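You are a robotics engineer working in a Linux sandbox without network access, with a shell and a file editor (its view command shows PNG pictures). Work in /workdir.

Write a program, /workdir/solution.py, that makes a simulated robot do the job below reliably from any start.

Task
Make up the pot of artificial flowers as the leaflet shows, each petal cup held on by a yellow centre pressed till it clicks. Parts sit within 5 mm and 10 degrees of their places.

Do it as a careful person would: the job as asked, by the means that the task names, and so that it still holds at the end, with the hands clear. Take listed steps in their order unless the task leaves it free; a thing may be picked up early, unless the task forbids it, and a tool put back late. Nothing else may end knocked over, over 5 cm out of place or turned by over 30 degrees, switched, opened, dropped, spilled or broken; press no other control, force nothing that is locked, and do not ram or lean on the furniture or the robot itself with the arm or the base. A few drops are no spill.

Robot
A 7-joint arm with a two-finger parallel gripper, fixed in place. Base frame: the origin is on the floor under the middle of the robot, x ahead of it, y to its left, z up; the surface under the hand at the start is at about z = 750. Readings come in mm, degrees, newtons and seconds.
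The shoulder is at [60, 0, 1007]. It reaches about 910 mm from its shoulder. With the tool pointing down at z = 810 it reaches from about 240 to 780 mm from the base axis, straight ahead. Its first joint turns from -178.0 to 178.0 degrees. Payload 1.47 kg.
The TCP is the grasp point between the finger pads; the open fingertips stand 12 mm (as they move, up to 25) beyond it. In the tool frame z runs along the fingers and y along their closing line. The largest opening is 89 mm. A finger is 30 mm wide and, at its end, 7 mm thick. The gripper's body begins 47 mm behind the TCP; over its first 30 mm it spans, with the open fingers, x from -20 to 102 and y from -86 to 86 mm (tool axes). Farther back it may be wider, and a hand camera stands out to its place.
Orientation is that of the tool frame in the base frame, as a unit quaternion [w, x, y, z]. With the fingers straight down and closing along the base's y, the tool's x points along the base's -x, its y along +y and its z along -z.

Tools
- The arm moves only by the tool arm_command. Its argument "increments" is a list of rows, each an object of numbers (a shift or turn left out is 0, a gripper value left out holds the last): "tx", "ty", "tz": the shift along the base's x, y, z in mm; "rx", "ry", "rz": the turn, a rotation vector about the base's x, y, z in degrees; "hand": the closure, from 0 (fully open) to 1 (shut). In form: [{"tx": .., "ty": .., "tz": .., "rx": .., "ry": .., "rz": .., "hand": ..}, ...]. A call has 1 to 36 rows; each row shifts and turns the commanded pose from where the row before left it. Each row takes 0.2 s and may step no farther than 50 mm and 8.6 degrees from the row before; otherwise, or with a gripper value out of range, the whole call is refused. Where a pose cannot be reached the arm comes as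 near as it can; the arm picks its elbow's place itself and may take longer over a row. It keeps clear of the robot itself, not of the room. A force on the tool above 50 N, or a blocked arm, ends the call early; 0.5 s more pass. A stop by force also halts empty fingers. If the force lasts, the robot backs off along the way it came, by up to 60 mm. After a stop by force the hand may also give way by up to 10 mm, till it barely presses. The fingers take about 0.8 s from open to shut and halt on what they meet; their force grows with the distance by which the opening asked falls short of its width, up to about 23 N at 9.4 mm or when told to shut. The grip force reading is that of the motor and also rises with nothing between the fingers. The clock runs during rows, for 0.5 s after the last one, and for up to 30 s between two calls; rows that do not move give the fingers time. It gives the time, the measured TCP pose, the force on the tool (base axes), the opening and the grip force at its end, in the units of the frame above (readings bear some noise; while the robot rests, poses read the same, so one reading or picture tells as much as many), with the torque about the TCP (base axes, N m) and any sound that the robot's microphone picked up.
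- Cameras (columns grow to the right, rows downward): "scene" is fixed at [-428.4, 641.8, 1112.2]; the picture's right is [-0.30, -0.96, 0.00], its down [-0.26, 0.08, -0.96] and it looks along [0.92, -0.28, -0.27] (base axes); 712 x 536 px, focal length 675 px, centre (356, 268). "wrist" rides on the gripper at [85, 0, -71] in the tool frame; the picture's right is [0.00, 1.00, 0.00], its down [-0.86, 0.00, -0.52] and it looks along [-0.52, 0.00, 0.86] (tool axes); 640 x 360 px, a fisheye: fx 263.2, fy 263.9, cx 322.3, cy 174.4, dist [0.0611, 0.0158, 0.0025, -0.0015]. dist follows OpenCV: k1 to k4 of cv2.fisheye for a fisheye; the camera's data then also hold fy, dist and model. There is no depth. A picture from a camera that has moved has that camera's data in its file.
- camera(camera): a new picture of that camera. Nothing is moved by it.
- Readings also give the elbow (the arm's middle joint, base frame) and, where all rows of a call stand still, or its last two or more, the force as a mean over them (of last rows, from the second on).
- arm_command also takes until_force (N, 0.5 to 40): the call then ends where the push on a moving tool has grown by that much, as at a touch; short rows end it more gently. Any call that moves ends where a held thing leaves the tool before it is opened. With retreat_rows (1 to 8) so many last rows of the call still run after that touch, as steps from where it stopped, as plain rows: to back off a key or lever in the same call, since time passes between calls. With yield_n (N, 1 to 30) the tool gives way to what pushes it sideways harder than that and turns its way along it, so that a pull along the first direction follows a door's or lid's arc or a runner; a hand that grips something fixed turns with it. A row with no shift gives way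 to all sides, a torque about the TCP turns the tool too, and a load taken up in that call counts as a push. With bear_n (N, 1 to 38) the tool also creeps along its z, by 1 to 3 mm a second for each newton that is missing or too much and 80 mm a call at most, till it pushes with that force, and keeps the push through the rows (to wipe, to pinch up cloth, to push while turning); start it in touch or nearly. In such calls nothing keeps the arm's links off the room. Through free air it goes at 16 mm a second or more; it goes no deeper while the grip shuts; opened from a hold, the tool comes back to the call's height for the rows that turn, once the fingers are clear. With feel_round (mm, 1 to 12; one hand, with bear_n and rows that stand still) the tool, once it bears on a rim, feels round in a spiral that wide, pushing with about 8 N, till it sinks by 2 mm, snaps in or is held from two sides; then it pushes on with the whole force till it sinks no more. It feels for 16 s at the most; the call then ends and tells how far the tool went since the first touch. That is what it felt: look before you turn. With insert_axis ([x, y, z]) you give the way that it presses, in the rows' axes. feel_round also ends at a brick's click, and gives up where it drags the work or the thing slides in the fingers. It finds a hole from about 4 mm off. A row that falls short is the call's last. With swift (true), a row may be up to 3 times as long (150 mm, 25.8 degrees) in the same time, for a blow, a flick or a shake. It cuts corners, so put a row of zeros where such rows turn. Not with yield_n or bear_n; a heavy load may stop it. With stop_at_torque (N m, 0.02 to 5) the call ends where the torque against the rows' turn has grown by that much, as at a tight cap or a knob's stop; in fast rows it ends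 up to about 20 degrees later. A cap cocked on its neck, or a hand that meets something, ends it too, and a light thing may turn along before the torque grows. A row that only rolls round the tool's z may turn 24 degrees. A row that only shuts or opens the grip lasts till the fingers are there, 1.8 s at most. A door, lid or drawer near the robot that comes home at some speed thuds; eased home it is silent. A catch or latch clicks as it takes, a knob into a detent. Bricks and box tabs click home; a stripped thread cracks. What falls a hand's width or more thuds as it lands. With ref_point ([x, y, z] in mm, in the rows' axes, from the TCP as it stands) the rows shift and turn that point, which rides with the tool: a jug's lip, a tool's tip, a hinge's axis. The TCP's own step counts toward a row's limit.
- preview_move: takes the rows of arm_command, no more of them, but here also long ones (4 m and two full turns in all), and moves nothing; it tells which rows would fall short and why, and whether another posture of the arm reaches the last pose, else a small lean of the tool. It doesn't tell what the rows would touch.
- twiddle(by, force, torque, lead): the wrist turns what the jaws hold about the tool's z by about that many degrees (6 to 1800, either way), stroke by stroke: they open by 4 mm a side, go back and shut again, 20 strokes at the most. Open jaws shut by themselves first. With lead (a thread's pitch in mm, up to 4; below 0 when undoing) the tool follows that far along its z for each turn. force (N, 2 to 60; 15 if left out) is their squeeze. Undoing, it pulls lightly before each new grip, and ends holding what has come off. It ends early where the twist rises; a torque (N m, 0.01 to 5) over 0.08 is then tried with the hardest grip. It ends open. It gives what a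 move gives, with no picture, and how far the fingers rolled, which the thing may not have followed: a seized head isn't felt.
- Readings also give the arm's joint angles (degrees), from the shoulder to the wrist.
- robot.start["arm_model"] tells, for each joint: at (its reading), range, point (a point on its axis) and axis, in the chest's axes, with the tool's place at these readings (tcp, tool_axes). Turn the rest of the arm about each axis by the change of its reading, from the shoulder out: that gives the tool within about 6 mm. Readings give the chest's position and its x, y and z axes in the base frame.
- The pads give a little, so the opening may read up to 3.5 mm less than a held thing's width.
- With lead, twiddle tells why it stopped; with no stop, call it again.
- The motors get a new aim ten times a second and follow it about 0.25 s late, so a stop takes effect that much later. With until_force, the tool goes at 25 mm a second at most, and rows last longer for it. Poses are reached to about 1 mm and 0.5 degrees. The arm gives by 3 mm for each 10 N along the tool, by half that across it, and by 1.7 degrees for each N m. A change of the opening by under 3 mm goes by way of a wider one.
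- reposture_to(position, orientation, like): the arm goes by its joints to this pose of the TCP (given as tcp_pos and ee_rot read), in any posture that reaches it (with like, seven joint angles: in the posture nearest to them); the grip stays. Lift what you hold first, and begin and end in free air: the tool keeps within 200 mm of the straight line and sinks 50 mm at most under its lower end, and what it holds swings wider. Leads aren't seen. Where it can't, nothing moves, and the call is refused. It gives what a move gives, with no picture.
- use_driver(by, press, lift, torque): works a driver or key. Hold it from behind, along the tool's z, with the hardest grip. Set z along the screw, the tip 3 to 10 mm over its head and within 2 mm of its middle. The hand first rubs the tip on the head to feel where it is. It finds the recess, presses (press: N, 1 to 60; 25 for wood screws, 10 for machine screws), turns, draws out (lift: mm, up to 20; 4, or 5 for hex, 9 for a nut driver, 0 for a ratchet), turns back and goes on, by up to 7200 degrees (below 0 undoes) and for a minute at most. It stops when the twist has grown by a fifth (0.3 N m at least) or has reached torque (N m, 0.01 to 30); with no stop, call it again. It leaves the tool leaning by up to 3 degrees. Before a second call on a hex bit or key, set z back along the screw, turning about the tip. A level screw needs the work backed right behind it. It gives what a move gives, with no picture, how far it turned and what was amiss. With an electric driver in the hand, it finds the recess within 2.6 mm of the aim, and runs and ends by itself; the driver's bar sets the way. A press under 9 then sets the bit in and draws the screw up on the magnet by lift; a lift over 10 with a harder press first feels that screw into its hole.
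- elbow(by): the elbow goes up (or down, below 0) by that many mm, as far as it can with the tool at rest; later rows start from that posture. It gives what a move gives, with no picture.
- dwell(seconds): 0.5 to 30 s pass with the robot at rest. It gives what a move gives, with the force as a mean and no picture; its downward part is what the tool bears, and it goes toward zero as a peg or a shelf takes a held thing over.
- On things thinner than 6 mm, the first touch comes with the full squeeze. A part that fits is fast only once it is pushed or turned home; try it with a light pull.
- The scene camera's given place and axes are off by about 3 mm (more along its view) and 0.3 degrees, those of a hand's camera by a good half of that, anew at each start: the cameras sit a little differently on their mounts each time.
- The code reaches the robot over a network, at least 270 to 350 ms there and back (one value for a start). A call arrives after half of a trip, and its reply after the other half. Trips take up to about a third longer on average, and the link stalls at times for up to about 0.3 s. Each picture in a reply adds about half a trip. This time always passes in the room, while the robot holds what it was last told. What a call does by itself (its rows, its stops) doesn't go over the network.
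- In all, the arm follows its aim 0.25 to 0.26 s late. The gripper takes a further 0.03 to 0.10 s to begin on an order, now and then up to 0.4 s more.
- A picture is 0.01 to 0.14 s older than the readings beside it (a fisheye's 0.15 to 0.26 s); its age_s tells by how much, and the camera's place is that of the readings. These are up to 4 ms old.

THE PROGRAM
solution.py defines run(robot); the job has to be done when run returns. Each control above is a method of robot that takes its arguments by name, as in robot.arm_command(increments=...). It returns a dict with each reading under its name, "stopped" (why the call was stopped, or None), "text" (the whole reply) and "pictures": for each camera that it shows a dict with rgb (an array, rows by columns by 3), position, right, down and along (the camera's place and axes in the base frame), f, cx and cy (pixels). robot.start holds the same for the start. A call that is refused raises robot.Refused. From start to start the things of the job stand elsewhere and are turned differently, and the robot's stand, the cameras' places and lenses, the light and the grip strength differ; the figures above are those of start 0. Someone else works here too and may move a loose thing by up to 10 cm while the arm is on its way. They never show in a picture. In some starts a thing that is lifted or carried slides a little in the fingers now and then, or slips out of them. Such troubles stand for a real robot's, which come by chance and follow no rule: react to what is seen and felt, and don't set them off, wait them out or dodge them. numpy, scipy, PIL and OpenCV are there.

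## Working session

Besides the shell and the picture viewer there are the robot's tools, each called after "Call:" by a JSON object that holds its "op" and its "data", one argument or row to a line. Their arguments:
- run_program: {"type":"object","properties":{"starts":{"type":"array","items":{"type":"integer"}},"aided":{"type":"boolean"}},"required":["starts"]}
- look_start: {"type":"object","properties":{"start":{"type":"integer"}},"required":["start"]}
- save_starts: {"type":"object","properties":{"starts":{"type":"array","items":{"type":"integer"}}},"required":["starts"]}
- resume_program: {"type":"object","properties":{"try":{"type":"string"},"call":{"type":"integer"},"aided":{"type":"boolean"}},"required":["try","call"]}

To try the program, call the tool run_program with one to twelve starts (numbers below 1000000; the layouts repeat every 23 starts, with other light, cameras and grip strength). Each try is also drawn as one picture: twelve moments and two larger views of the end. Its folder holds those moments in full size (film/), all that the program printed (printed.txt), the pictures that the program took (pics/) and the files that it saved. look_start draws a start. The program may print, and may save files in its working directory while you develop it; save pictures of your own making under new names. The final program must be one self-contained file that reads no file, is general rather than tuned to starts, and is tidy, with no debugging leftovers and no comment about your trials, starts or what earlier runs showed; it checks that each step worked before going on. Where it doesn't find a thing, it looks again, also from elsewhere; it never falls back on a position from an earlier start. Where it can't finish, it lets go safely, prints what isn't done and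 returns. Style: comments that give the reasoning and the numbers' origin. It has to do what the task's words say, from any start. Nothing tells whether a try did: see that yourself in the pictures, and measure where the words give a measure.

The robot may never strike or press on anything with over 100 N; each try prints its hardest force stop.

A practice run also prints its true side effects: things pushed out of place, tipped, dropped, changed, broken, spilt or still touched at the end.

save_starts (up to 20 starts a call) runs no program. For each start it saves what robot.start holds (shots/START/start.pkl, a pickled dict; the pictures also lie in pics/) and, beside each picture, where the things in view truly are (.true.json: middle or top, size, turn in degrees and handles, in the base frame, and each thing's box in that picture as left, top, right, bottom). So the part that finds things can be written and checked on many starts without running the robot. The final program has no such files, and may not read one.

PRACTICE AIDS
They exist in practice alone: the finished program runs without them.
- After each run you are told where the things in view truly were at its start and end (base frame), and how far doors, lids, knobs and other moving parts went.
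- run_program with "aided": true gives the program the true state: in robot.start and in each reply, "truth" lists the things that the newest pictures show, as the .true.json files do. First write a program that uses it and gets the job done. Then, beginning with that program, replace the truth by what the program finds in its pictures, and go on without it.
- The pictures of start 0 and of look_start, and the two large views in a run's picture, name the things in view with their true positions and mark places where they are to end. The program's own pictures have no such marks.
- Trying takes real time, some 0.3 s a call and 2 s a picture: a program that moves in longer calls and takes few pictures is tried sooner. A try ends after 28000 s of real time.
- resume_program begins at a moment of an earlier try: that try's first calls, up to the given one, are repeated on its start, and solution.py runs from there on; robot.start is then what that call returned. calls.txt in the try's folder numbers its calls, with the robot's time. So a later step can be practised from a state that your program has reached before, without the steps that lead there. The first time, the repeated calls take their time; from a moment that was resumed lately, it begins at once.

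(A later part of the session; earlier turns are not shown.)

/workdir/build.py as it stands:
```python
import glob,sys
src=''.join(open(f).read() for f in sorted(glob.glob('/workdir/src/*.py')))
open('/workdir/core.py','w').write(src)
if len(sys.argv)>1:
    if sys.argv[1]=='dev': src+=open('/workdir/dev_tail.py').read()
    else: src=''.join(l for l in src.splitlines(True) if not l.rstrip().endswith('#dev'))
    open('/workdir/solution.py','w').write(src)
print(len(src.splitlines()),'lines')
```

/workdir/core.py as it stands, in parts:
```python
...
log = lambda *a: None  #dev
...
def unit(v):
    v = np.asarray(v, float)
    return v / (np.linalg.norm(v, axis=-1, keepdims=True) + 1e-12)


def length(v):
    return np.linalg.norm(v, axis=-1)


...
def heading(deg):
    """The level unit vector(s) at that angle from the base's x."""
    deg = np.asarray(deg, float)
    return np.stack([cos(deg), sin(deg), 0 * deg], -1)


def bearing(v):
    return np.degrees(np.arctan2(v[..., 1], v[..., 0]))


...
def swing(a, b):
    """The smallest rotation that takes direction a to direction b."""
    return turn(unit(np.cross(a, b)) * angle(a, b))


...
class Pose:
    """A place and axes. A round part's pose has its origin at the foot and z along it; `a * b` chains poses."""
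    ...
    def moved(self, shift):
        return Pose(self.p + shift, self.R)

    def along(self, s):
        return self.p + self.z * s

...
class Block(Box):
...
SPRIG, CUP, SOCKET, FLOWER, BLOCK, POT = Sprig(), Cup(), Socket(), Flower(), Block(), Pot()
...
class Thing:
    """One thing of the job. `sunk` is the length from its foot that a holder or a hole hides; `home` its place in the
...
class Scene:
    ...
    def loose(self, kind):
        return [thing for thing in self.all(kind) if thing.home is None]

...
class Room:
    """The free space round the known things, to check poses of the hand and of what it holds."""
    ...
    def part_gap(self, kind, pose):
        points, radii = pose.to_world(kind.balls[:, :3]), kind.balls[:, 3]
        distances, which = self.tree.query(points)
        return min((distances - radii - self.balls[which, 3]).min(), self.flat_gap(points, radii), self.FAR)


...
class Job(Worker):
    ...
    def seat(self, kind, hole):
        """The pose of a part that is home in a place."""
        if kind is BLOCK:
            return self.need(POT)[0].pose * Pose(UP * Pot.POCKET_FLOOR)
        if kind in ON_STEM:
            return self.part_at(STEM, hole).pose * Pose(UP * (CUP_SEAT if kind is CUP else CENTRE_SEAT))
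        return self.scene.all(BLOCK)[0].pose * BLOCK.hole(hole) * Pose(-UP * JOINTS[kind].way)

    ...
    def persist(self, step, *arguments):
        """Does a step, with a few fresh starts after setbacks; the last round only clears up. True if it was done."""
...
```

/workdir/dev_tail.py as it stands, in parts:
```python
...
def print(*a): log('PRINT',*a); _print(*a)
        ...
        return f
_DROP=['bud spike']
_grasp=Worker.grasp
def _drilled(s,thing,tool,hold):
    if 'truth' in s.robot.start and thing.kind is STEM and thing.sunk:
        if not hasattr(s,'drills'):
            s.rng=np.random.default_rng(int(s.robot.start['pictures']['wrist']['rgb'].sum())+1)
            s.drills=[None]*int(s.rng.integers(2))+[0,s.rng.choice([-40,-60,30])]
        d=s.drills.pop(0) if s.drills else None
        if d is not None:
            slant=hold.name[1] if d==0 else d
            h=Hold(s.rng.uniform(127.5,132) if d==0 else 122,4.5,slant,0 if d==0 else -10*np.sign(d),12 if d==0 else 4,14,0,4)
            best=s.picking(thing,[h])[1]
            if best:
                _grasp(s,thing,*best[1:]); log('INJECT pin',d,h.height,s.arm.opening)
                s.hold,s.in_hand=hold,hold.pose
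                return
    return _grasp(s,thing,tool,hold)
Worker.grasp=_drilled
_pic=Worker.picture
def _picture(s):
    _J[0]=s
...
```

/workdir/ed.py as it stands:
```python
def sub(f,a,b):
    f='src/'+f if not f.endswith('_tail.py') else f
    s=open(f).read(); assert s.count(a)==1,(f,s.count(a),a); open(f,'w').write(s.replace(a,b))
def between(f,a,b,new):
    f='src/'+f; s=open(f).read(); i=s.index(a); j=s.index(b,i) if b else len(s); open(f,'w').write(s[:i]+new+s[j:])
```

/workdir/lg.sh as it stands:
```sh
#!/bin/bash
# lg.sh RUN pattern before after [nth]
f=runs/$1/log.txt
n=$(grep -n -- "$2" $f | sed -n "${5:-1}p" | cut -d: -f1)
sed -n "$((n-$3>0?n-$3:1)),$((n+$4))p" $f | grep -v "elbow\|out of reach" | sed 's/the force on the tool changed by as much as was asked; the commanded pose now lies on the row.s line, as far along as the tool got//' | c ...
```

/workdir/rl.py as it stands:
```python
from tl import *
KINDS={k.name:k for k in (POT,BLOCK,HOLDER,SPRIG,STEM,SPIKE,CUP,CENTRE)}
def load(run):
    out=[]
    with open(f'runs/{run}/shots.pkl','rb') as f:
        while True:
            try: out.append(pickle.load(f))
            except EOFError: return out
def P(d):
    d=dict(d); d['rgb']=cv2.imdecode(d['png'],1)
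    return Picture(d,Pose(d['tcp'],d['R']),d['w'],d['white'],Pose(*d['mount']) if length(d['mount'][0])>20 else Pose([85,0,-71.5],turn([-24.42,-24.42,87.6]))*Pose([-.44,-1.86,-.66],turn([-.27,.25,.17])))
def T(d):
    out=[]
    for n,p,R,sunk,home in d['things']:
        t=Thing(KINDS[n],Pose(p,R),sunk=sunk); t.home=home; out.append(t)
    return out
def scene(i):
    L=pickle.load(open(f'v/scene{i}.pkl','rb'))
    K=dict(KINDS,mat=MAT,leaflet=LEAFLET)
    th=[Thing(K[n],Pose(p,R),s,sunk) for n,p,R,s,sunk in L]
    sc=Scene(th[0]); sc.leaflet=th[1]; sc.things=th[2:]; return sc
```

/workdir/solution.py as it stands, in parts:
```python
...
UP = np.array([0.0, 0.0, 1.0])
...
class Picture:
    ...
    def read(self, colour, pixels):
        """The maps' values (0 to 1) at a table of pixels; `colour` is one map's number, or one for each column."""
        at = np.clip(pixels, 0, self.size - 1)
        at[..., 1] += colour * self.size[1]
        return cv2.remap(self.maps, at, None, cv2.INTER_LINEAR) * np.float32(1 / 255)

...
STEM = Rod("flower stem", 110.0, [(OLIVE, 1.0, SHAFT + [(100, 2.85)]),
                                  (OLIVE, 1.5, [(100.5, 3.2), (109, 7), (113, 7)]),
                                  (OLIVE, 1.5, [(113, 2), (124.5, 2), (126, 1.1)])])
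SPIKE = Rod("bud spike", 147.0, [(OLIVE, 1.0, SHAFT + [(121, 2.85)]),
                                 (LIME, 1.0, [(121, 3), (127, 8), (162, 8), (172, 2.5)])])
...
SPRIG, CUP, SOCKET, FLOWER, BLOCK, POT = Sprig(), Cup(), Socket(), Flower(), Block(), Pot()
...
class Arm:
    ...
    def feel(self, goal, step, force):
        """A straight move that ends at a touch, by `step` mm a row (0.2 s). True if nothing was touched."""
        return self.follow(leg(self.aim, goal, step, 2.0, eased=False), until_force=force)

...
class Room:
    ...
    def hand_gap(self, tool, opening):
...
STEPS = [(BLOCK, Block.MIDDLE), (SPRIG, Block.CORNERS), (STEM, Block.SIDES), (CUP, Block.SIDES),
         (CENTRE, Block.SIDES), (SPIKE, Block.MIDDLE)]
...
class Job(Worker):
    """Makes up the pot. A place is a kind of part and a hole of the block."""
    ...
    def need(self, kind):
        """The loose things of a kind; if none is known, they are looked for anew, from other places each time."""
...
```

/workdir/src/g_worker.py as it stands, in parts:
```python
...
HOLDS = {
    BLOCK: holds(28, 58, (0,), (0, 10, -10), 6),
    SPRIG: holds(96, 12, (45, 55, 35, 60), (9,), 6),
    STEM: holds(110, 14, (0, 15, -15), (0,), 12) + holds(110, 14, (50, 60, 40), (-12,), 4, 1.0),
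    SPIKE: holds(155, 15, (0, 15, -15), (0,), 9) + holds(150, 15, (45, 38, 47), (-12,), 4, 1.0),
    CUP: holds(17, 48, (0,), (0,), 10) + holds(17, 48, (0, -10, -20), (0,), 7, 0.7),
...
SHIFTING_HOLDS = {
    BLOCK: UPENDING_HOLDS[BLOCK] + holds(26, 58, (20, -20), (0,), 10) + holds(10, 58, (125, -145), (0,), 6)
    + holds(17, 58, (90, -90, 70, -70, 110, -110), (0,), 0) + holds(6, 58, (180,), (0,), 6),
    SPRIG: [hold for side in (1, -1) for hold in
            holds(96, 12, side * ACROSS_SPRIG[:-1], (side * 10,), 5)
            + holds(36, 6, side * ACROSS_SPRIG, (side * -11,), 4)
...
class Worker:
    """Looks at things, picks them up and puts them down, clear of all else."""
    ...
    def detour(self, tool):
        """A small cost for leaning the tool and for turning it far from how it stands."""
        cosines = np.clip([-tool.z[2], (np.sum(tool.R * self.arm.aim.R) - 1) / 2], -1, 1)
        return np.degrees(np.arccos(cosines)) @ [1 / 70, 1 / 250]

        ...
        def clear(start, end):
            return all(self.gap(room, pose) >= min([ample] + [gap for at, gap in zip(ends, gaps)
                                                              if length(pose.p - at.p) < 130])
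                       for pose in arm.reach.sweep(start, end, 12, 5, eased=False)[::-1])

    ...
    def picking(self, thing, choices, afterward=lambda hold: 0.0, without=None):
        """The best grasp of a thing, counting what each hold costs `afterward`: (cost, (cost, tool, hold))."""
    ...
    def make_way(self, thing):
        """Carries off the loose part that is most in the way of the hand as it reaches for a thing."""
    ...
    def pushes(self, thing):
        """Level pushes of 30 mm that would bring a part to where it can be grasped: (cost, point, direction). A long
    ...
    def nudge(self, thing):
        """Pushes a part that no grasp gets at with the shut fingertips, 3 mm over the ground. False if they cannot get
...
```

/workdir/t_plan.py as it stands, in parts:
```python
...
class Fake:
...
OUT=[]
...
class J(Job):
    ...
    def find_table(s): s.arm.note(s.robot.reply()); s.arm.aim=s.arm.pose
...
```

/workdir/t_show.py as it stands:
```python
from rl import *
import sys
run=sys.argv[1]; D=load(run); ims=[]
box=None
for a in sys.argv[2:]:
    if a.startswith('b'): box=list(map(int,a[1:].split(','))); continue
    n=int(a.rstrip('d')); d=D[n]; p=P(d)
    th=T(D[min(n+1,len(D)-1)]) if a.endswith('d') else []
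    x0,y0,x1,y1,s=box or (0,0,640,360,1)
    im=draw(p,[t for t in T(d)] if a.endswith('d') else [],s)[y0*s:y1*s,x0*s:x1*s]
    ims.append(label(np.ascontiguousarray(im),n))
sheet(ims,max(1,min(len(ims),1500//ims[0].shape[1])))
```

View /workdir/runs/031_start128/film.png

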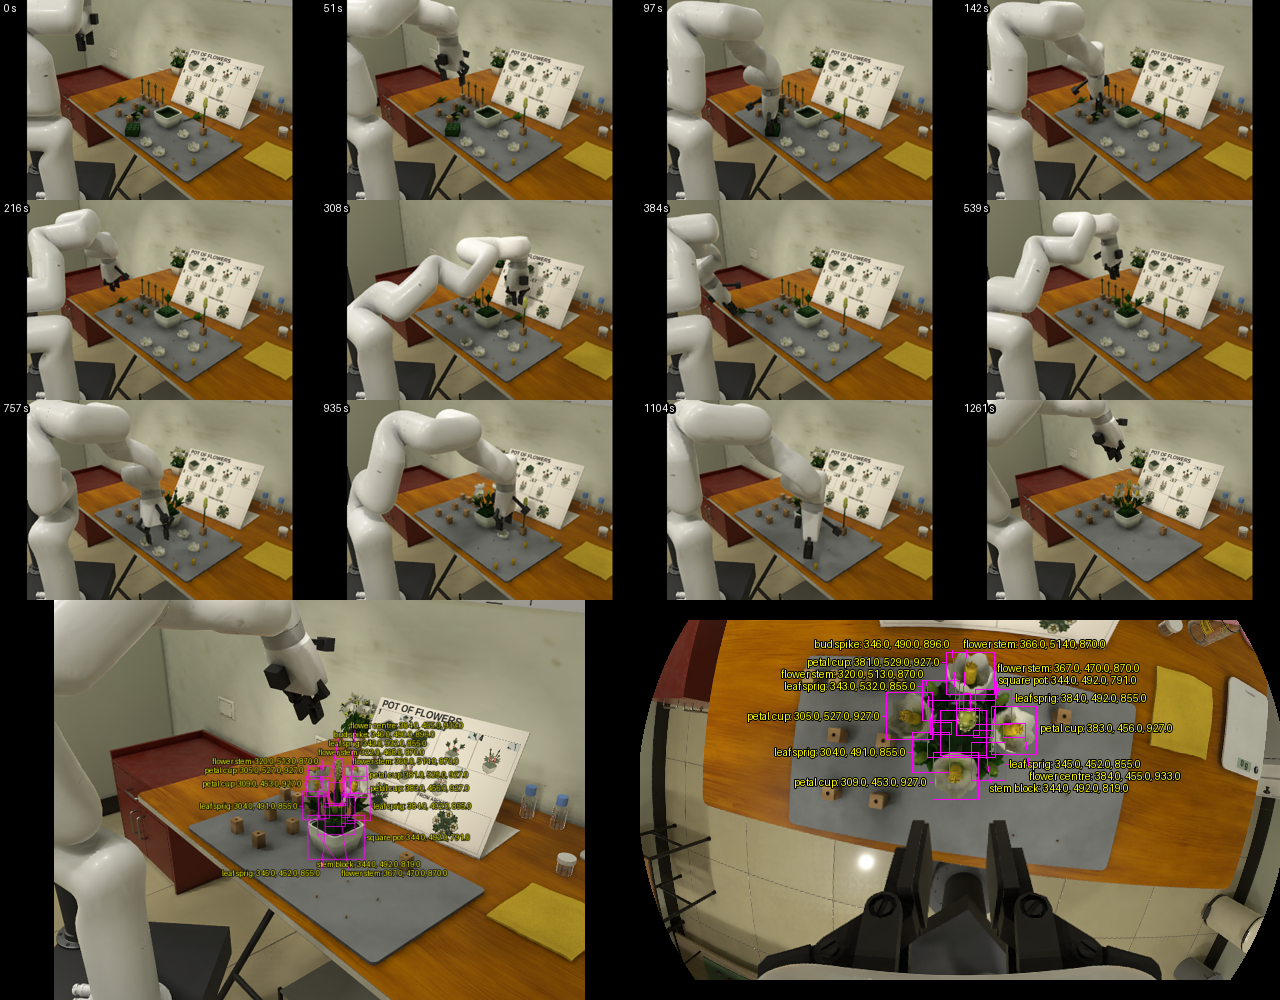

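```bash
cd /workdir && W=190 ./lg.sh 031_start146 "cannot be grasped" 26 -15 1; python t_show.py 031_start146 45d 46d 50d 59d 65d 71d
```

```text
c139 p40 inspect <sprig [84.3 581.8 772.6] t76.0 b157 s0.97> moved [1.0 -0.5 -1.9] scores (1.00 0.94)
c139 p40 fetch <sprig [84.3 581.8 772.6] t76.0 b157 s0.97> cost 1.22 0.30 (inf 0.92)
c142 p41 pregrasp <sprig [84.3 581.8 772.6] t76.0 b157 s0.97> scores (1.00 0.94 0.97)
c144 p41 grasp (96 45 9 6 14) width 11.60 force [0.2 0.2 0.3] err [0.6 -0.9 0.1]
c147 p42 held <sprig [59.5 580.3 798.3] t76.4 b157 s0.81> foot [1.2 0.4 -0.2] turn 0.62 (0.81 0.80) shows 0.78
c150 p43 track <holes [314.3 433.7 819.0] t0.0 b50 s0.97> [0.1 1.7 0.0] 0.11 0.84 1
c152 p43 push leaf sprig foot [-1.7 0.6 0.8] force [-0.6 0.8 -0.2] True ()
c156 p44 check <sprig [317.0 394.0 854.2] t31.3 b-87 s0.83> [-0.6 -1.0 -0.6]
c156 p44 == leaf sprig (1 -1)
c160 p46 inspect <sprig [196.6 578.1 772.5] t75.5 b35 s0.83> moved [-0.7 0.1 -0.5] scores (0.67 0.99)
c160 p46 fetch <sprig [196.6 578.1 772.5] t75.5 b35 s0.83> cost inf 0.30 (inf)
c160 p46 shift inf 16
```

View /workdir/v/a.png

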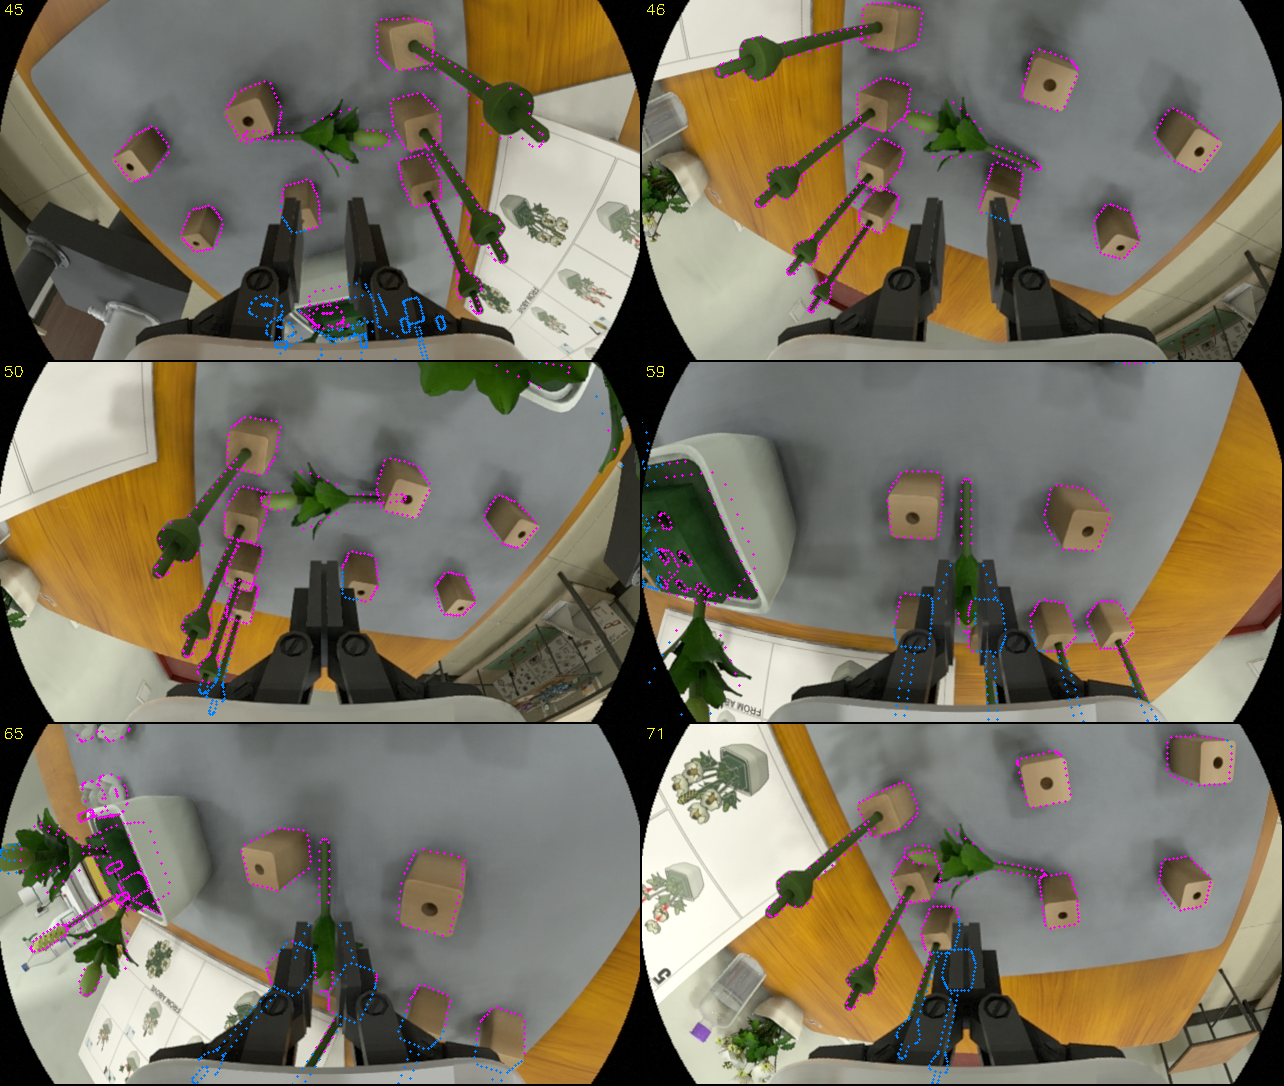

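```bash
cd /workdir && for f in $(grep -l " nudge " runs/02[3-9]*/log.txt runs/03*/log.txt); do echo "# $f"; awk '/ nudge /{print prev; print; n=1; next} n&&/inspect/{print; n=0} / met /{print} /fetch/{prev=$0}' $f | sed 's/ scores.*//; s/^c[0-9]* //; s/ cost.*//' | cut -c1-110; done | head -120; grep -h "met (\|grasp (26" runs/02[3-9]*/log.txt runs/03*/log.txt | awk '{print $3,$4,$5,$6}' | sort | uniq -c | sort -k3,5
```

```text
# runs/024_start32/log.txt
p44 fetch <sprig [306.4 497.6 773.4] t75.4 b48 s0.83>
p44 nudge 5.48 [9.0 35.8 57.7] [0.7 -0.7 -0.0] 20.00 4.71
p46 inspect <sprig [309.6 494.5 773.4] t75.2 b54 s0.99> moved [-2.0 1.5 0.1]
# runs/026_start19/log.txt
p129 met (110 -88 0 5 14) [-0.8 0.0 -2.3] [0.1 -0.4 -0.2]
p129 PRINT Setback: a finger met something on its way to the flower stem.
p207 fetch <centre [402.2 436.0 764.0] t90.0 b-144 s0.98>
p207 nudge 17.38 [-7.4 8.1 20.7] [0.2 1.0 0.0] 40.00 4.75
p209 inspect <centre [402.2 437.8 764.0] t90.0 b-144 s0.97> moved [-0.4 -1.2 0.0]
p209 fetch <centre [402.2 437.8 764.0] t90.0 b-144 s0.97>
p209 nudge 18.24 [-7.4 12.3 24.9] [0.2 1.0 0.0] 40.00 7.07
p211 inspect <centre [403.1 440.3 764.4] t90.0 b-148 s0.98> moved [-0.2 -4.9 0.4]
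p211 fetch <centre [403.1 440.3 764.4] t90.0 b-148 s0.98>
p211 nudge 19.31 [-1.7 0.1 -17.3] [-0.9 -0.5 -0.0] 20.00 9.22
p213 inspect <centre [402.4 439.7 763.9] t90.0 b-148 s0.97> moved [4.7 2.7 -0.5]
p213 fetch <centre [402.4 439.7 763.9] t90.0 b-148 s0.97>
p213 nudge 20.53 [-7.4 35.6 12.2] [-0.5 0.8 0.0] 40.00 8.67
p215 inspect <centre [401.6 441.5 764.7] t90.0 b-149 s0.98> moved [7.4 -11.3 0.7]
p215 fetch <centre [401.6 441.5 764.7] t90.0 b-149 s0.98>
p215 nudge 21.58 [-1.5 34.0 -21.2] [-1.0 0.2 0.0] 20.00 6.22
p217 inspect <centre [396.1 443.5 764.1] t90.0 b-151 s0.94> moved [9.9 -1.8 -0.5]
p217 fetch <centre [396.1 443.5 764.1] t90.0 b-151 s0.94>
p217 nudge 22.03 [-7.2 33.5 46.2] [0.3 1.0 0.0] 40.00 10.76
p219 inspect <centre [396.0 443.3 764.3] t90.0 b-152 s0.95> moved [-5.1 -17.6 0.2]
p221 fetch <centre [395.7 443.3 764.8] t90.0 b-152 s0.96>
p221 nudge 21.68 [-1.4 0.1 -35.3] [-0.9 -0.5 -0.0] 20.00 6.88
p223 inspect <centre [396.0 443.2 762.7] t90.0 b-151 s0.70> moved [11.0 5.5 -2.0]
p223 fetch <centre [396.0 443.2 762.7] t90.0 b-151 s0.70>
p223 nudge 22.13 [-8.6 47.6 12.3] [-0.5 0.9 0.0] 40.00 6.75
p225 inspect <centre [386.7 460.0 762.7] t90.0 b-151 s0.00> moved [0.0 0.0 0.0]
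p230 fetch <centre [395.8 443.0 764.3] t90.0 b-151 s0.97>
p230 nudge 23.05 [-1.8 -42.5 -29.7] [-0.3 -1.0 -0.0] 20.00 8.98
p232 inspect <centre [397.1 440.7 764.6] t90.0 b-153 s0.92> moved [6.4 15.2 0.3]
p232 fetch <centre [397.1 440.7 764.6] t90.0 b-153 s0.92>
p232 nudge 21.17 [-6.8 29.3 42.0] [0.3 1.0 0.0] 40.00 6.75
p234 inspect <centre [396.5 440.4 764.0] t90.0 b27 s0.96> moved [-6.9 -17.3 -0.5]
p234 fetch <centre [396.5 440.4 764.0] t90.0 b27 s0.96>
p234 nudge 21.43 [-7.3 -29.3 -17.0] [0.3 1.0 0.0] 40.00 6.75
p236 inspect <centre [401.3 460.3 764.3] t90.0 b26 s-0.00> moved [-1.0 2.2 0.2]
p241 fetch <centre [397.3 440.9 764.1] t90.0 b27 s0.97>
p241 nudge 22.64 [-2.0 38.3 50.5] [-0.3 -1.0 0.0] 20.00 8.84
p243 inspect <centre [395.6 440.1 764.6] t90.0 b13 s0.94> moved [3.3 14.8 0.6]
p243 fetch <centre [395.6 440.1 764.6] t90.0 b13 s0.94>
p243 nudge 20.56 [-6.7 -25.0 38.1] [-0.8 0.5 0.0] 40.00 3.36
p245 inspect <centre [395.1 439.2 764.2] t90.0 b-173 s0.82> moved [14.8 -9.8 -0.4]
p245 fetch <centre [395.1 439.2 764.2] t90.0 b-173 s0.82>
p245 nudge 18.07 [-7.1 12.3 25.2] [0.6 0.8 0.0] 40.00 8.03
p247 inspect <centre [394.9 439.4 764.5] t90.0 b-174 s0.94> moved [-4.4 -5.0 0.3]
p247 fetch <centre [394.9 439.4 764.5] t90.0 b-174 s0.94>
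p247 nudge 21.87 [-6.9 47.5 12.4] [-0.1 1.0 0.0] 40.00 12.29
p249 inspect <centre [393.2 457.2 764.3] t90.0 b-176 s0.00> moved [0.4 -0.4 -0.2]
p254 fetch <centre [394.5 439.3 763.9] t90.0 b-173 s0.94>
p254 nudge 23.38 [-2.2 0.2 -47.3] [-1.0 -0.1 -0.0] 20.00 7.04
p256 inspect <centre [394.6 438.1 765.7] t90.0 b-175 s0.51> moved [17.9 0.8 1.7]
p256 fetch <centre [394.6 438.1 765.7] t90.0 b-175 s0.51>
p256 nudge 18.88 [-5.7 16.5 29.4] [0.6 0.8 0.0] 40.00 4.31
p258 inspect <centre [396.2 440.0 764.5] t90.0 b-177 s0.92> moved [-6.4 -7.7 -1.1]
p258 fetch <centre [396.2 440.0 764.5] t90.0 b-177 s0.92>
p258 nudge 22.20 [-6.8 33.5 46.4] [0.7 0.7 0.0] 40.00 7.74
p260 inspect <centre [396.2 440.1 764.5] t90.0 b-177 s0.93> moved [-12.2 -13.7 0.0]
p260 fetch <centre [396.2 440.1 764.5] t90.0 b-177 s0.93>
p260 nudge 23.70 [-6.8 59.5 12.5] [-0.1 1.0 0.0] 40.00 7.41
p262 inspect <centre [393.5 458.5 764.8] t90.0 b-178 s0.01> moved [-1.6 -0.7 0.3]
p267 fetch <centre [395.1 439.5 763.9] t90.0 b-177 s0.96>
p267 nudge 18.42 [-7.4 12.3 25.2] [0.7 0.7 0.0] 40.00 6.74
p269 inspect <centre [395.0 440.0 766.2] t90.0 b-176 s0.95> moved [-6.2 -6.4 2.3]
p269 fetch <centre [395.0 440.0 766.2] t90.0 b-176 s0.95>
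p269 nudge 19.83 [-5.2 20.7 33.7] [0.7 0.8 0.0] 40.00 2.83
p271 inspect <centre [396.2 440.1 764.8] t90.0 b2 s0.96> moved [-10.0 -11.6 -1.4]
p271 fetch <centre [396.2 440.1 764.8] t90.0 b2 s0.96>
p271 nudge 19.02 [-6.6 -16.5 -4.5] [0.7 0.7 0.0] 40.00 4.10
p273 inspect <centre [395.4 440.2 767.8] t90.0 b2 s0.96> moved [-9.3 -8.8 3.0]
p273 fetch <centre [395.4 440.2 767.8] t90.0 b2 s0.96>
p273 nudge 20.26 [-3.6 -35.5 12.5] [-0.0 1.0 0.0] 40.00 13.11
p275 inspect <centre [394.8 458.2 767.8] t90.0 b2 s0.00> moved [0.0 0.0 0.0]
p280 fetch <centre [395.6 440.4 764.0] t90.0 b-179 s0.96>
p280 nudge 22.60 [-7.4 37.7 50.7] [0.7 0.7 0.0] 40.00 1.78
p282 inspect <centre [395.6 440.2 765.9] t90.0 b-179 s0.97> moved [-12.2 -12.9 2.0]
p282 fetch <centre [395.6 440.2 765.9] t90.0 b-179 s0.97>
p282 nudge 22.00 [-0.2 0.2 -35.3] [-1.0 -0.0 -0.0] 20.00 7.22
p284 inspect <centre [401.5 440.2 770.5] t0.0 b0 s0.93> moved [19.1 0.2 4.1]
p288 fetch <centre [393.8 440.2 767.3] t90.0 b179 s0.98>
p288 nudge 22.56 [1.2 -38.0 -25.5] [-0.7 -0.7 0.0] 20.00 10.37
p290 inspect <centre [391.9 437.0 769.8] t90.0 b-179 s0.49> moved [10.9 9.3 2.5]
p300 fetch <centre [396.6 475.5 764.7] t90.0 b175 s0.87>
p300 nudge 21.38 [-1.5 -33.9 -21.2] [-0.8 -0.6 0.0] 20.00 7.45
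p302 inspect <centre [401.6 473.0 770.5] t0.0 b0 s0.83> moved [16.5 7.7 5.3]
p352 fetch <centre [395.0 473.9 763.4] t90.0 b-7 s0.83>
p352 nudge 21.32 [-2.7 -0.0 60.2] [-1.0 0.1 0.0] 20.00 9.81
p354 inspect <centre [388.6 474.1 764.7] t90.0 b-6 s0.63> moved [11.1 -1.8 1.2]
p354 fetch <centre [388.6 474.1 764.7] t90.0 b-6 s0.63>
p354 nudge 22.43 [-6.7 0.3 66.1] [-1.0 0.1 0.0] 40.00 7.98
p356 inspect <centre [376.5 474.9 762.0] t90.0 b0 s0.18> moved [6.0 -1.2 -2.6]
# runs/027_start21/log.txt
p143 met (12 -90 10 4.50 8) [1.0 -0.0 -2.3] [0.7 -0.1 -0.1]
p143 PRINT Setback: a finger met something on its way to the flower centre.
p145 fetch <centre [647.4 43.6 757.0] t90.0 b-180 s0.78>
p145 nudge 11.15 [-5.7 30.5 12.5] [-0.0 1.0 0.0] 40.00 2.14
p147 inspect <centre [648.6 53.2 757.1] t90.0 b-180 s0.82> moved [1.2 9.5 0.1]
p147 fetch <centre [648.6 53.2 757.1] t90.0 b-180 s0.82>
p147 nudge 10.45 [2.4 30.0 12.8] [-0.0 1.0 0.0] 20.00 3.25
p149 inspect <centre [649.3 68.9 757.6] t90.0 b-180 s0.00> moved [0.8 0.7 0.5]
# runs/027_start3/log.txt
p150 met (20 35 -11.50 4 8) [-0.5 -1.0 -3.2] [0.5 -0.6 0.3]
p150 PRINT Setback: a finger met something on its way to the flower centre.
p153 met (20 35 -11.50 4 14) [-0.4 1.2 -5.0] [0.3 0.2 -0.1]
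p153 PRINT Setback: a finger met something on its way to the flower centre.
p156 met (20 35 -11.50 4 14) [1.0 -0.7 -1.8] [0.8 -0.4 0.6]
p156 PRINT Setback: a finger met something on its way to the flower centre.
p158 fetch <centre [450.5 90.6 764.6] t90.0 b-154 s0.95>
p158 nudge 8.11 [-7.1 17.8 12.0] [-0.4 0.9 0.0] 40.00 4.90
p160 inspect <centre [449.9 91.7 763.9] t90.0 b-154 s0.91> moved [-0.6 1.1 -0.7]
p160 fetch <centre [449.9 91.7 763.9] t90.0 b-154 s0.91>
p160 nudge 9.47 [-2.4 17.2 29.4] [0.3 0.9 0.0] 20.00 4.16
p162 inspect <centre [450.4 93.4 763.4] t90.0 b-155 s0.92> moved [0.5 1.6 -0.5]
p162 fetch <centre [450.4 93.4 763.4] t90.0 b-155 s0.92>
p162 nudge 9.66 [-5.4 12.6 24.8] [0.3 0.9 0.0] 40.00 3.66
p164 inspect <centre [452.4 94.7 763.9] t90.0 b-161 s0.93> moved [2.0 1.3 0.5]
p164 fetch <centre [452.4 94.7 763.9] t90.0 b-161 s0.93>
      1 met (110 -88 0
      1 met (110 40 -12
      1 met (12 -120 -11.50
      1 met (12 -145 -11.50
      4 met (12 -90 10
      1 met (12 90 -10
      1 met (12 90 0
      3 met (20 28 -11.50
      5 met (20 35 -11.50
      1 grasp (26 -60 10
      9 grasp (26 -77 10
      1 grasp (26 -95 10
      1 grasp (26 110 10
      4 grasp (26 60 -10
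      2 grasp (26 77 -10
      1 grasp (26 77 0
      5 grasp (26 77 10
      7 met (26 77 10
      1 met (36 77 -11
      4 met (96 -130 -10
```

```bash
cd /workdir && for f in runs/024_start8/log.txt runs/023_start9/log.txt runs/028_start54/log.txt runs/030_start124/log.txt; do echo "# $f"; awk '/== flower stem/{exit} / nudge /{print prev; print; n=1; next} n&&/inspect/{print; n=0} / met |grasp \([23]6|grasp \(9 /{print} /fetch/{prev=$0}' $f | sed 's/ scores.*//; s/^c[0-9]* //; s/ cost.*//; s/ force.*//' | cut -c1-110; done
```

```text
# runs/024_start8/log.txt
p38 grasp (36 77 -11 4 14) width 5.90
p47 met (96 -130 -10 5 14) [-0.1 -1.2 -34.4] [-0.0 1.1 0.4]
p47 PRINT Setback: a finger met something on its way to the leaf sprig.
p50 met (96 -130 -10 5 14) [-0.2 -2.5 -34.0] [-0.2 -0.7 -0.8]
p50 PRINT Setback: a finger met something on its way to the leaf sprig.
p53 met (96 -130 -10 5 14) [0.4 -0.5 -36.7] [-0.2 1.1 -0.0]
p53 PRINT Setback: a finger met something on its way to the leaf sprig.
p56 met (96 -130 -10 5 14) [0.0 0.2 -22.9] [0.0 0.1 0.0]
p56 PRINT Setback: a finger met something on its way to the leaf sprig.
# runs/023_start9/log.txt
p42 grasp (36 77 -11 4 14) width 5.80
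# runs/028_start54/log.txt
p38 grasp (36 77 -11 4 14) width 5.80
p46 fetch <sprig [196.5 577.9 772.7] t75.6 b35 s0.81>
p46 nudge 6.22 [8.8 35.9 57.8] [0.6 -0.8 -0.0] 20.00 4.72
p48 inspect <sprig [230.4 558.0 772.8] t75.1 b50 s0.81> moved [22.9 -5.0 0.3]
p50 fetch <sprig [230.5 557.8 773.0] t75.3 b50 s0.81>
p50 nudge 7.46 [8.6 -42.3 57.7] [-0.8 0.6 0.0] 20.00 5.88
p52 inspect <sprig [227.4 568.6 773.2] t75.4 b50 s0.86> moved [-3.1 10.8 0.2]
p53 grasp (36 77 -11 4 5) width 6.00
# runs/030_start124/log.txt
p36 grasp (26 77 -10 4 14) width 6.10
p44 fetch <sprig [306.4 497.5 773.0] t75.2 b48 s0.84>
p44 nudge 5.47 [8.7 35.8 57.7] [0.7 -0.7 -0.0] 20.00 4.71
p46 inspect <sprig [308.4 495.5 773.2] t75.1 b51 s0.88> moved [1.3 -1.5 0.2]
p47 met (36 77 -11 4 5) [0.0 0.7 -2.4] [0.2 0.0 0.6]
p47 PRINT Setback: a finger met something on its way to the leaf sprig.
p50 met (26 77 10 4 8) [-0.4 0.5 -15.8] [0.9 0.9 -0.9]
p50 PRINT Setback: a finger met something on its way to the leaf sprig.
p53 met (26 77 10 4 8) [-1.8 1.6 -16.2] [0.9 0.1 -0.1]
p53 PRINT Setback: a finger met something on its way to the leaf sprig.
p55 fetch <sprig [308.2 497.6 773.1] t75.2 b51 s0.87>
p55 nudge 6.44 [8.6 35.9 57.6] [0.8 -0.6 -0.0] 20.00 7.00
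p57 inspect <sprig [321.9 494.7 773.2] t75.5 b68 s0.97> moved [10.3 -0.8 0.0]
p58 grasp (26 -60 10 4 14) width 5.80
```

```bash
cd /workdir && cp -r src src_031 && python - <<'EOF'
from ed import *
between('g_worker.py','    def pushes(self, thing):','    def nudge(self, thing):','''    def pushes(self, thing, far):
        """Level pushes that move a part by `far`, with the cost of a grasp after each: (cost, point, direction). A long
        part swings like a rod on a table, round a point that is the farther off, the nearer its middle it is pushed."""
        kind, pose, room = thing.kind, thing.pose, Room(self.scene, [thing])
        for way in heading(bearing(pose.z) + (np.array([90, -90]) if kind.long else np.arange(0, 360, 45))):
            for off in (-0.35, -0.2, -0.07, 0.07, 0.2, 0.35) if kind.long else (0,):
                point, after = pose.along(kind.height * (0.5 + off)), pose.moved(way * far)
                if off:
                    pivot = pose.along(kind.height * (0.5 - 0.1 / off))
                    turned = swing((point - pivot) * [1, 1, 0], (point + way * far - pivot) * [1, 1, 0])
                    after = Pose(pivot + turned @ (pose.p - pivot), turned @ pose.R)
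                if room.part_gap(kind, after) > min(room.part_gap(kind, pose), 0) - 3:
                    cost = self.picking(Thing(kind, after), SHIFTING_HOLDS[kind] + HOLDS[kind], without=thing)[0]
                    yield min(cost, 15), point, way

''')
EOF
sed -n '/def nudge/,$p' src/g_worker.py
```

```text
    def nudge(self, thing):
        """Pushes a part that no grasp gets at with the shut fingertips, 3 mm over the ground. False if they cannot get
        at it either."""
        arm, room, others, options = self.arm, Room(self.scene), Room(self.scene, [thing]), []
        leans = [0 * UP] + [heading(toward) * lean for lean in (20, 40, 58) for toward in range(0, 360, 45)]
        for cost, point, way in self.pushes(thing):
            for axes in [tool_axes(lean, bearing(way) + yaw) for lean in leans for yaw in (90, -90, 0, 180)]:
                for off in range(12, 62, 6):
                    tips = np.r_[(point - way * off)[:2], self.scene.ground(point) + 3 + np.abs(axes[2, :2]) @ [16, 7]]
                    tool = Pose(tips - axes[:, 2] * tip_reach(0), axes)
                    options.append((cost + off / 8 + self.detour(tool), tool, way * (off + 18)))

        def penalty(option):
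            _, tool, stroke = option
            gap = Room.FAR
            for where, shift in [(room, -tool.z * far) for far in (0, 15, 30, 50)] \
                    + [(others, stroke * share) for share in (0.33, 0.67, 1)]:
                gap = min(gap, where.hand_gap(tool.moved(shift), 0)) if gap >= 1 else gap
            return tightness(gap, 5)
        _, best = self.cheapest(options, penalty, lambda option: -option[1].z * 50)
        if best is None:
            return False
        _, tool, stroke = best
        way = unit(stroke)
        log("nudge", best[0], thing.pose.to_local(tool.along(25)), way, angle(tool.z, -UP), room.hand_gap(tool, 0))  #dev
        arm.grip(0)
        self.travel(tool.moved(-tool.z * 45))
        self.failures.append(tool)
        if arm.feel(tool, 4, 3):
            arm.feel(tool.moved(stroke), 2, 2)
            thing.pose = thing.pose.moved(way * 15 * (not arm.stopped))
            arm.straight(arm.aim.moved(-way * 4))
        arm.straight(arm.aim.moved(-tool.z * 45))
        self.inspect(thing)
        return True
```

```bash
cd /workdir && python - <<'EOF'
from ed import *
sub('g_worker.py','''                    yield min(cost, 15), point, way
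''','''                    # A short push is less apt to overshoot; where none promises a grasp, a long one changes more.
                    yield min(cost + far / 15, 17 - far / 15), point, way, far
''')
sub('g_worker.py','''        """Level pushes that move a part by `far`, with the cost of a grasp after each: (cost, point, direction). A long
        part swings like a rod on a table, round a point that is the farther off, the nearer its middle it is pushed."""
''','''        """Level pushes that would bring a part to where it can be grasped: (cost, point, direction, far). A long part
        swings like a rod on a table, round a point that is the farther off, the nearer its middle it is pushed."""
''')
sub('g_worker.py','''        for cost, point, way in self.pushes(thing):
''','''        for cost, point, way, far in [*self.pushes(thing, 15), *self.pushes(thing, 30)]:
''')
sub('g_worker.py','''                    options.append((cost + off / 8 + self.detour(tool), tool, way * (off + 18)))

        def penalty(option):
            _, tool, stroke = option
            gap = Room.FAR
            for where, shift in [(room, -tool.z * far) for far in (0, 15, 30, 50)] \\
''','''                    # Tips and part meet when their middles are 12 mm apart, or more.
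                    options.append((cost + off / 8 + self.detour(tool), tool, way * (off - 12 + far), far))

        def penalty(option):
            _, tool, stroke, _ = option
            gap = Room.FAR
            for where, shift in [(room, -tool.z * back) for back in (0, 15, 30, 50)] \\
''')
sub('g_worker.py','''        _, tool, stroke = best
        way = unit(stroke)
        log("nudge", best[0], thing''','''        _, tool, stroke, far = best
        way = unit(stroke)
        log("nudge", best[0], far, thing''')
sub('g_worker.py','''thing.pose.moved(way * 15 * (not arm.stopped))
''','''thing.pose.moved(way * far / 2 * (not arm.stopped))
            log("nudged", length(arm.pose.p - tool.p), length(stroke), arm.force)  #dev
''')
EOF
python build.py; python - <<'EOF'
import sys; sys.argv=['x']
from t_plan import *
for i in (8,9):
    OUT.clear(); t0=time.process_time(); r=Fake(); j=J(r); j.scene=sc=scene(i); j.find_table()
    t=sc.loose(BLOCK)[0]; t.pose=j.seat(BLOCK,(0,0)); t.home=(0,0)
    for h in Block.CORNERS: j.persist(j.fill,SPRIG,h)
    print(i,round(time.process_time()-t0),' '.join(o for o in OUT if o)[:700])
EOF
```

```text
2272 lines
8 92 |spr 3.2 (96, 55, 9) |spr 3.6 (96, 45, 9) |spr inf SHIFT1.4/16 (36, 77, -11) ->t78 1.1 |spr inf SHIFTinf/16 nudge(np.float64(8.354788450902163), 30, array([-30.94789093,  20.12972912,  57.66592   ]), array([ 0.57324688, -0.8193827 , -0.        ]), np.float64(20.00000000031483), np.float64(4.692221145828086)) NUDGED inf SHIFT4.5/16 (26, 77, -10) ->t78 1.2
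9 101 |spr 0.7 |spr 1.6 |spr inf SHIFT1.5/16 (26, 77, -10) ->t78 1.1 |spr inf SHIFTinf/16 nudge(np.float64(7.552493755177927), 30, array([-33.58978165,  15.87537397,  57.61888639]), array([ 0.73758674, -0.6752524 , -0.        ]), np.float64(20.00000000031483), np.float64(4.983614043798612)) NUDGED inf SHIFT3.3/16 (36, 77, -11) ->t78 1.2
```

```bash
cd /workdir && ls src_031 && diff -q src src_031; cp src_031/g_worker.py src/g_worker.py && python - <<'EOF'
from ed import *
sub('g_worker.py','''        way = unit(stroke)
        log("nudge", best[0], thing''','''        way, most = unit(stroke), length(stroke)
        # Leaves and petals are met well before the part's axis, and the 30 mm count from there.
        touch = next((far for far in np.arange(0, most, 2) if room.hand_gap(tool.moved(way * far), 0) < 0), most)
        log("nudge", best[0], touch, most, thing''')
sub('g_worker.py','''            arm.feel(tool.moved(stroke), 2, 2)
''','''            arm.feel(tool.moved(way * min(touch + 30, most)), 2, 2)
            log("nudged", length(arm.pose.p - tool.p), bool(arm.stopped), arm.force)  #dev
''')
s=open('dev_tail.py').read()
s=s.replace("_DROP=['bud spike']","_DROP=[]")
s=s.replace("if 'truth' in s.robot.start and thing.kind is STEM and thing.sunk:","if False:")
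s=s.replace("_pic=Worker.picture\n","""_fill=Job.fill
def _fill2(s,kind,hole):
    # drill: a blocked part makes a standing neighbour go first
    done=s.__dict__.setdefault('ways',[])
    if 'truth' in s.robot.start and kind in (SPRIG,CUP) and kind not in done and hole==dict(STEPS)[kind][3]:
        done.append(kind); thing=s.need(kind)[0]
        other=min(s.scene.loose(STEM if kind is SPRIG else SPIKE),key=lambda t:length(t.middle-thing.middle))
        real=s.picking; log('INJECT make way',other)
        s.picking=lambda t,c,a=lambda h:0.0,without=None:((0.0 if without is other else np.inf),None) if t is thing else real(t,c,a,without)
        far=thing.pose
        if length(thing.middle-other.middle)>=200: thing.pose=far.moved(other.middle-thing.middle-UP*190)
        try: s.make_way(thing)
        finally: del s.picking; thing.pose=far
    return _fill(s,kind,hole)
Job.fill=_fill2
_pic=Worker.picture
""")
open('dev_tail.py','w').write(s)
EOF
diff src_031/g_worker.py src/g_worker.py; python build.py dev; python -c "import ast;ast.parse(open('solution.py').read())"
```

```text
a_geom.py
b_picture.py
c_parts.py
d_fit.py
e_find.py
f_arm.py
g_worker.py
h_job.py
Files src/g_worker.py and src_031/g_worker.py differ
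578,579c578,581
<         way = unit(stroke)
<         log("nudge", best[0], thing.pose.to_local(tool.along(25)), way, angle(tool.z, -UP), room.hand_gap(tool, 0))  #dev
---
>         way, most = unit(stroke), length(stroke)
>         # Leaves and petals are met well before the part's axis, and the 30 mm count from there.
>         touch = next((far for far in np.arange(0, most, 2) if room.hand_gap(tool.moved(way * far), 0) < 0), most)
>         log("nudge", best[0], touch, most, thing.pose.to_local(tool.along(25)), way, angle(tool.z, -UP), room.hand_gap(tool, 0))  #dev
584c586,587
<             arm.feel(tool.moved(stroke), 2, 2)
---
>             arm.feel(tool.moved(way * min(touch + 30, most)), 2, 2)
>             log("nudged", length(arm.pose.p - tool.p), bool(arm.stopped), arm.force)  #dev
2358 lines
```

```bash
cd /workdir && python - <<'EOF'
s=open('dev_tail.py').read()
s=s.replace("""        real=s.picking; log('INJECT make way',other)
""","""        thing=Thing(kind,Pose(other.middle-UP*190)); real=s.picking; log('INJECT make way',other)
""")
s=s.replace("""        far=thing.pose
        if length(thing.middle-other.middle)>=200: thing.pose=far.moved(other.middle-thing.middle-UP*190)
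""","").replace("finally: del s.picking; thing.pose=far","finally: del s.picking").replace("other.middle-UP*190","other.middle-UP*(190+kind.middle)")
open('dev_tail.py','w').write(s)
EOF
grep -n -A10 "def _fill2" dev_tail.py | cut -c1-170; python build.py dev
```

```text
57:def _fill2(s,kind,hole):
58-    # drill: a blocked part makes a standing neighbour go first
59-    done=s.__dict__.setdefault('ways',[])
60-    if 'truth' in s.robot.start and kind in (SPRIG,CUP) and kind not in done and hole==dict(STEPS)[kind][3]:
61-        done.append(kind); thing=s.need(kind)[0]
62-        other=min(s.scene.loose(STEM if kind is SPRIG else SPIKE),key=lambda t:length(t.middle-thing.middle))
63-        thing=Thing(kind,Pose(other.middle-UP*(190+kind.middle))); real=s.picking; log('INJECT make way',other)
64-        s.picking=lambda t,c,a=lambda h:0.0,without=None:((0.0 if without is other else np.inf),None) if t is thing else real(t,c,a,without)
65-        try: s.make_way(thing)
66-        finally: del s.picking
67-    return _fill(s,kind,hole)
2356 lines
```

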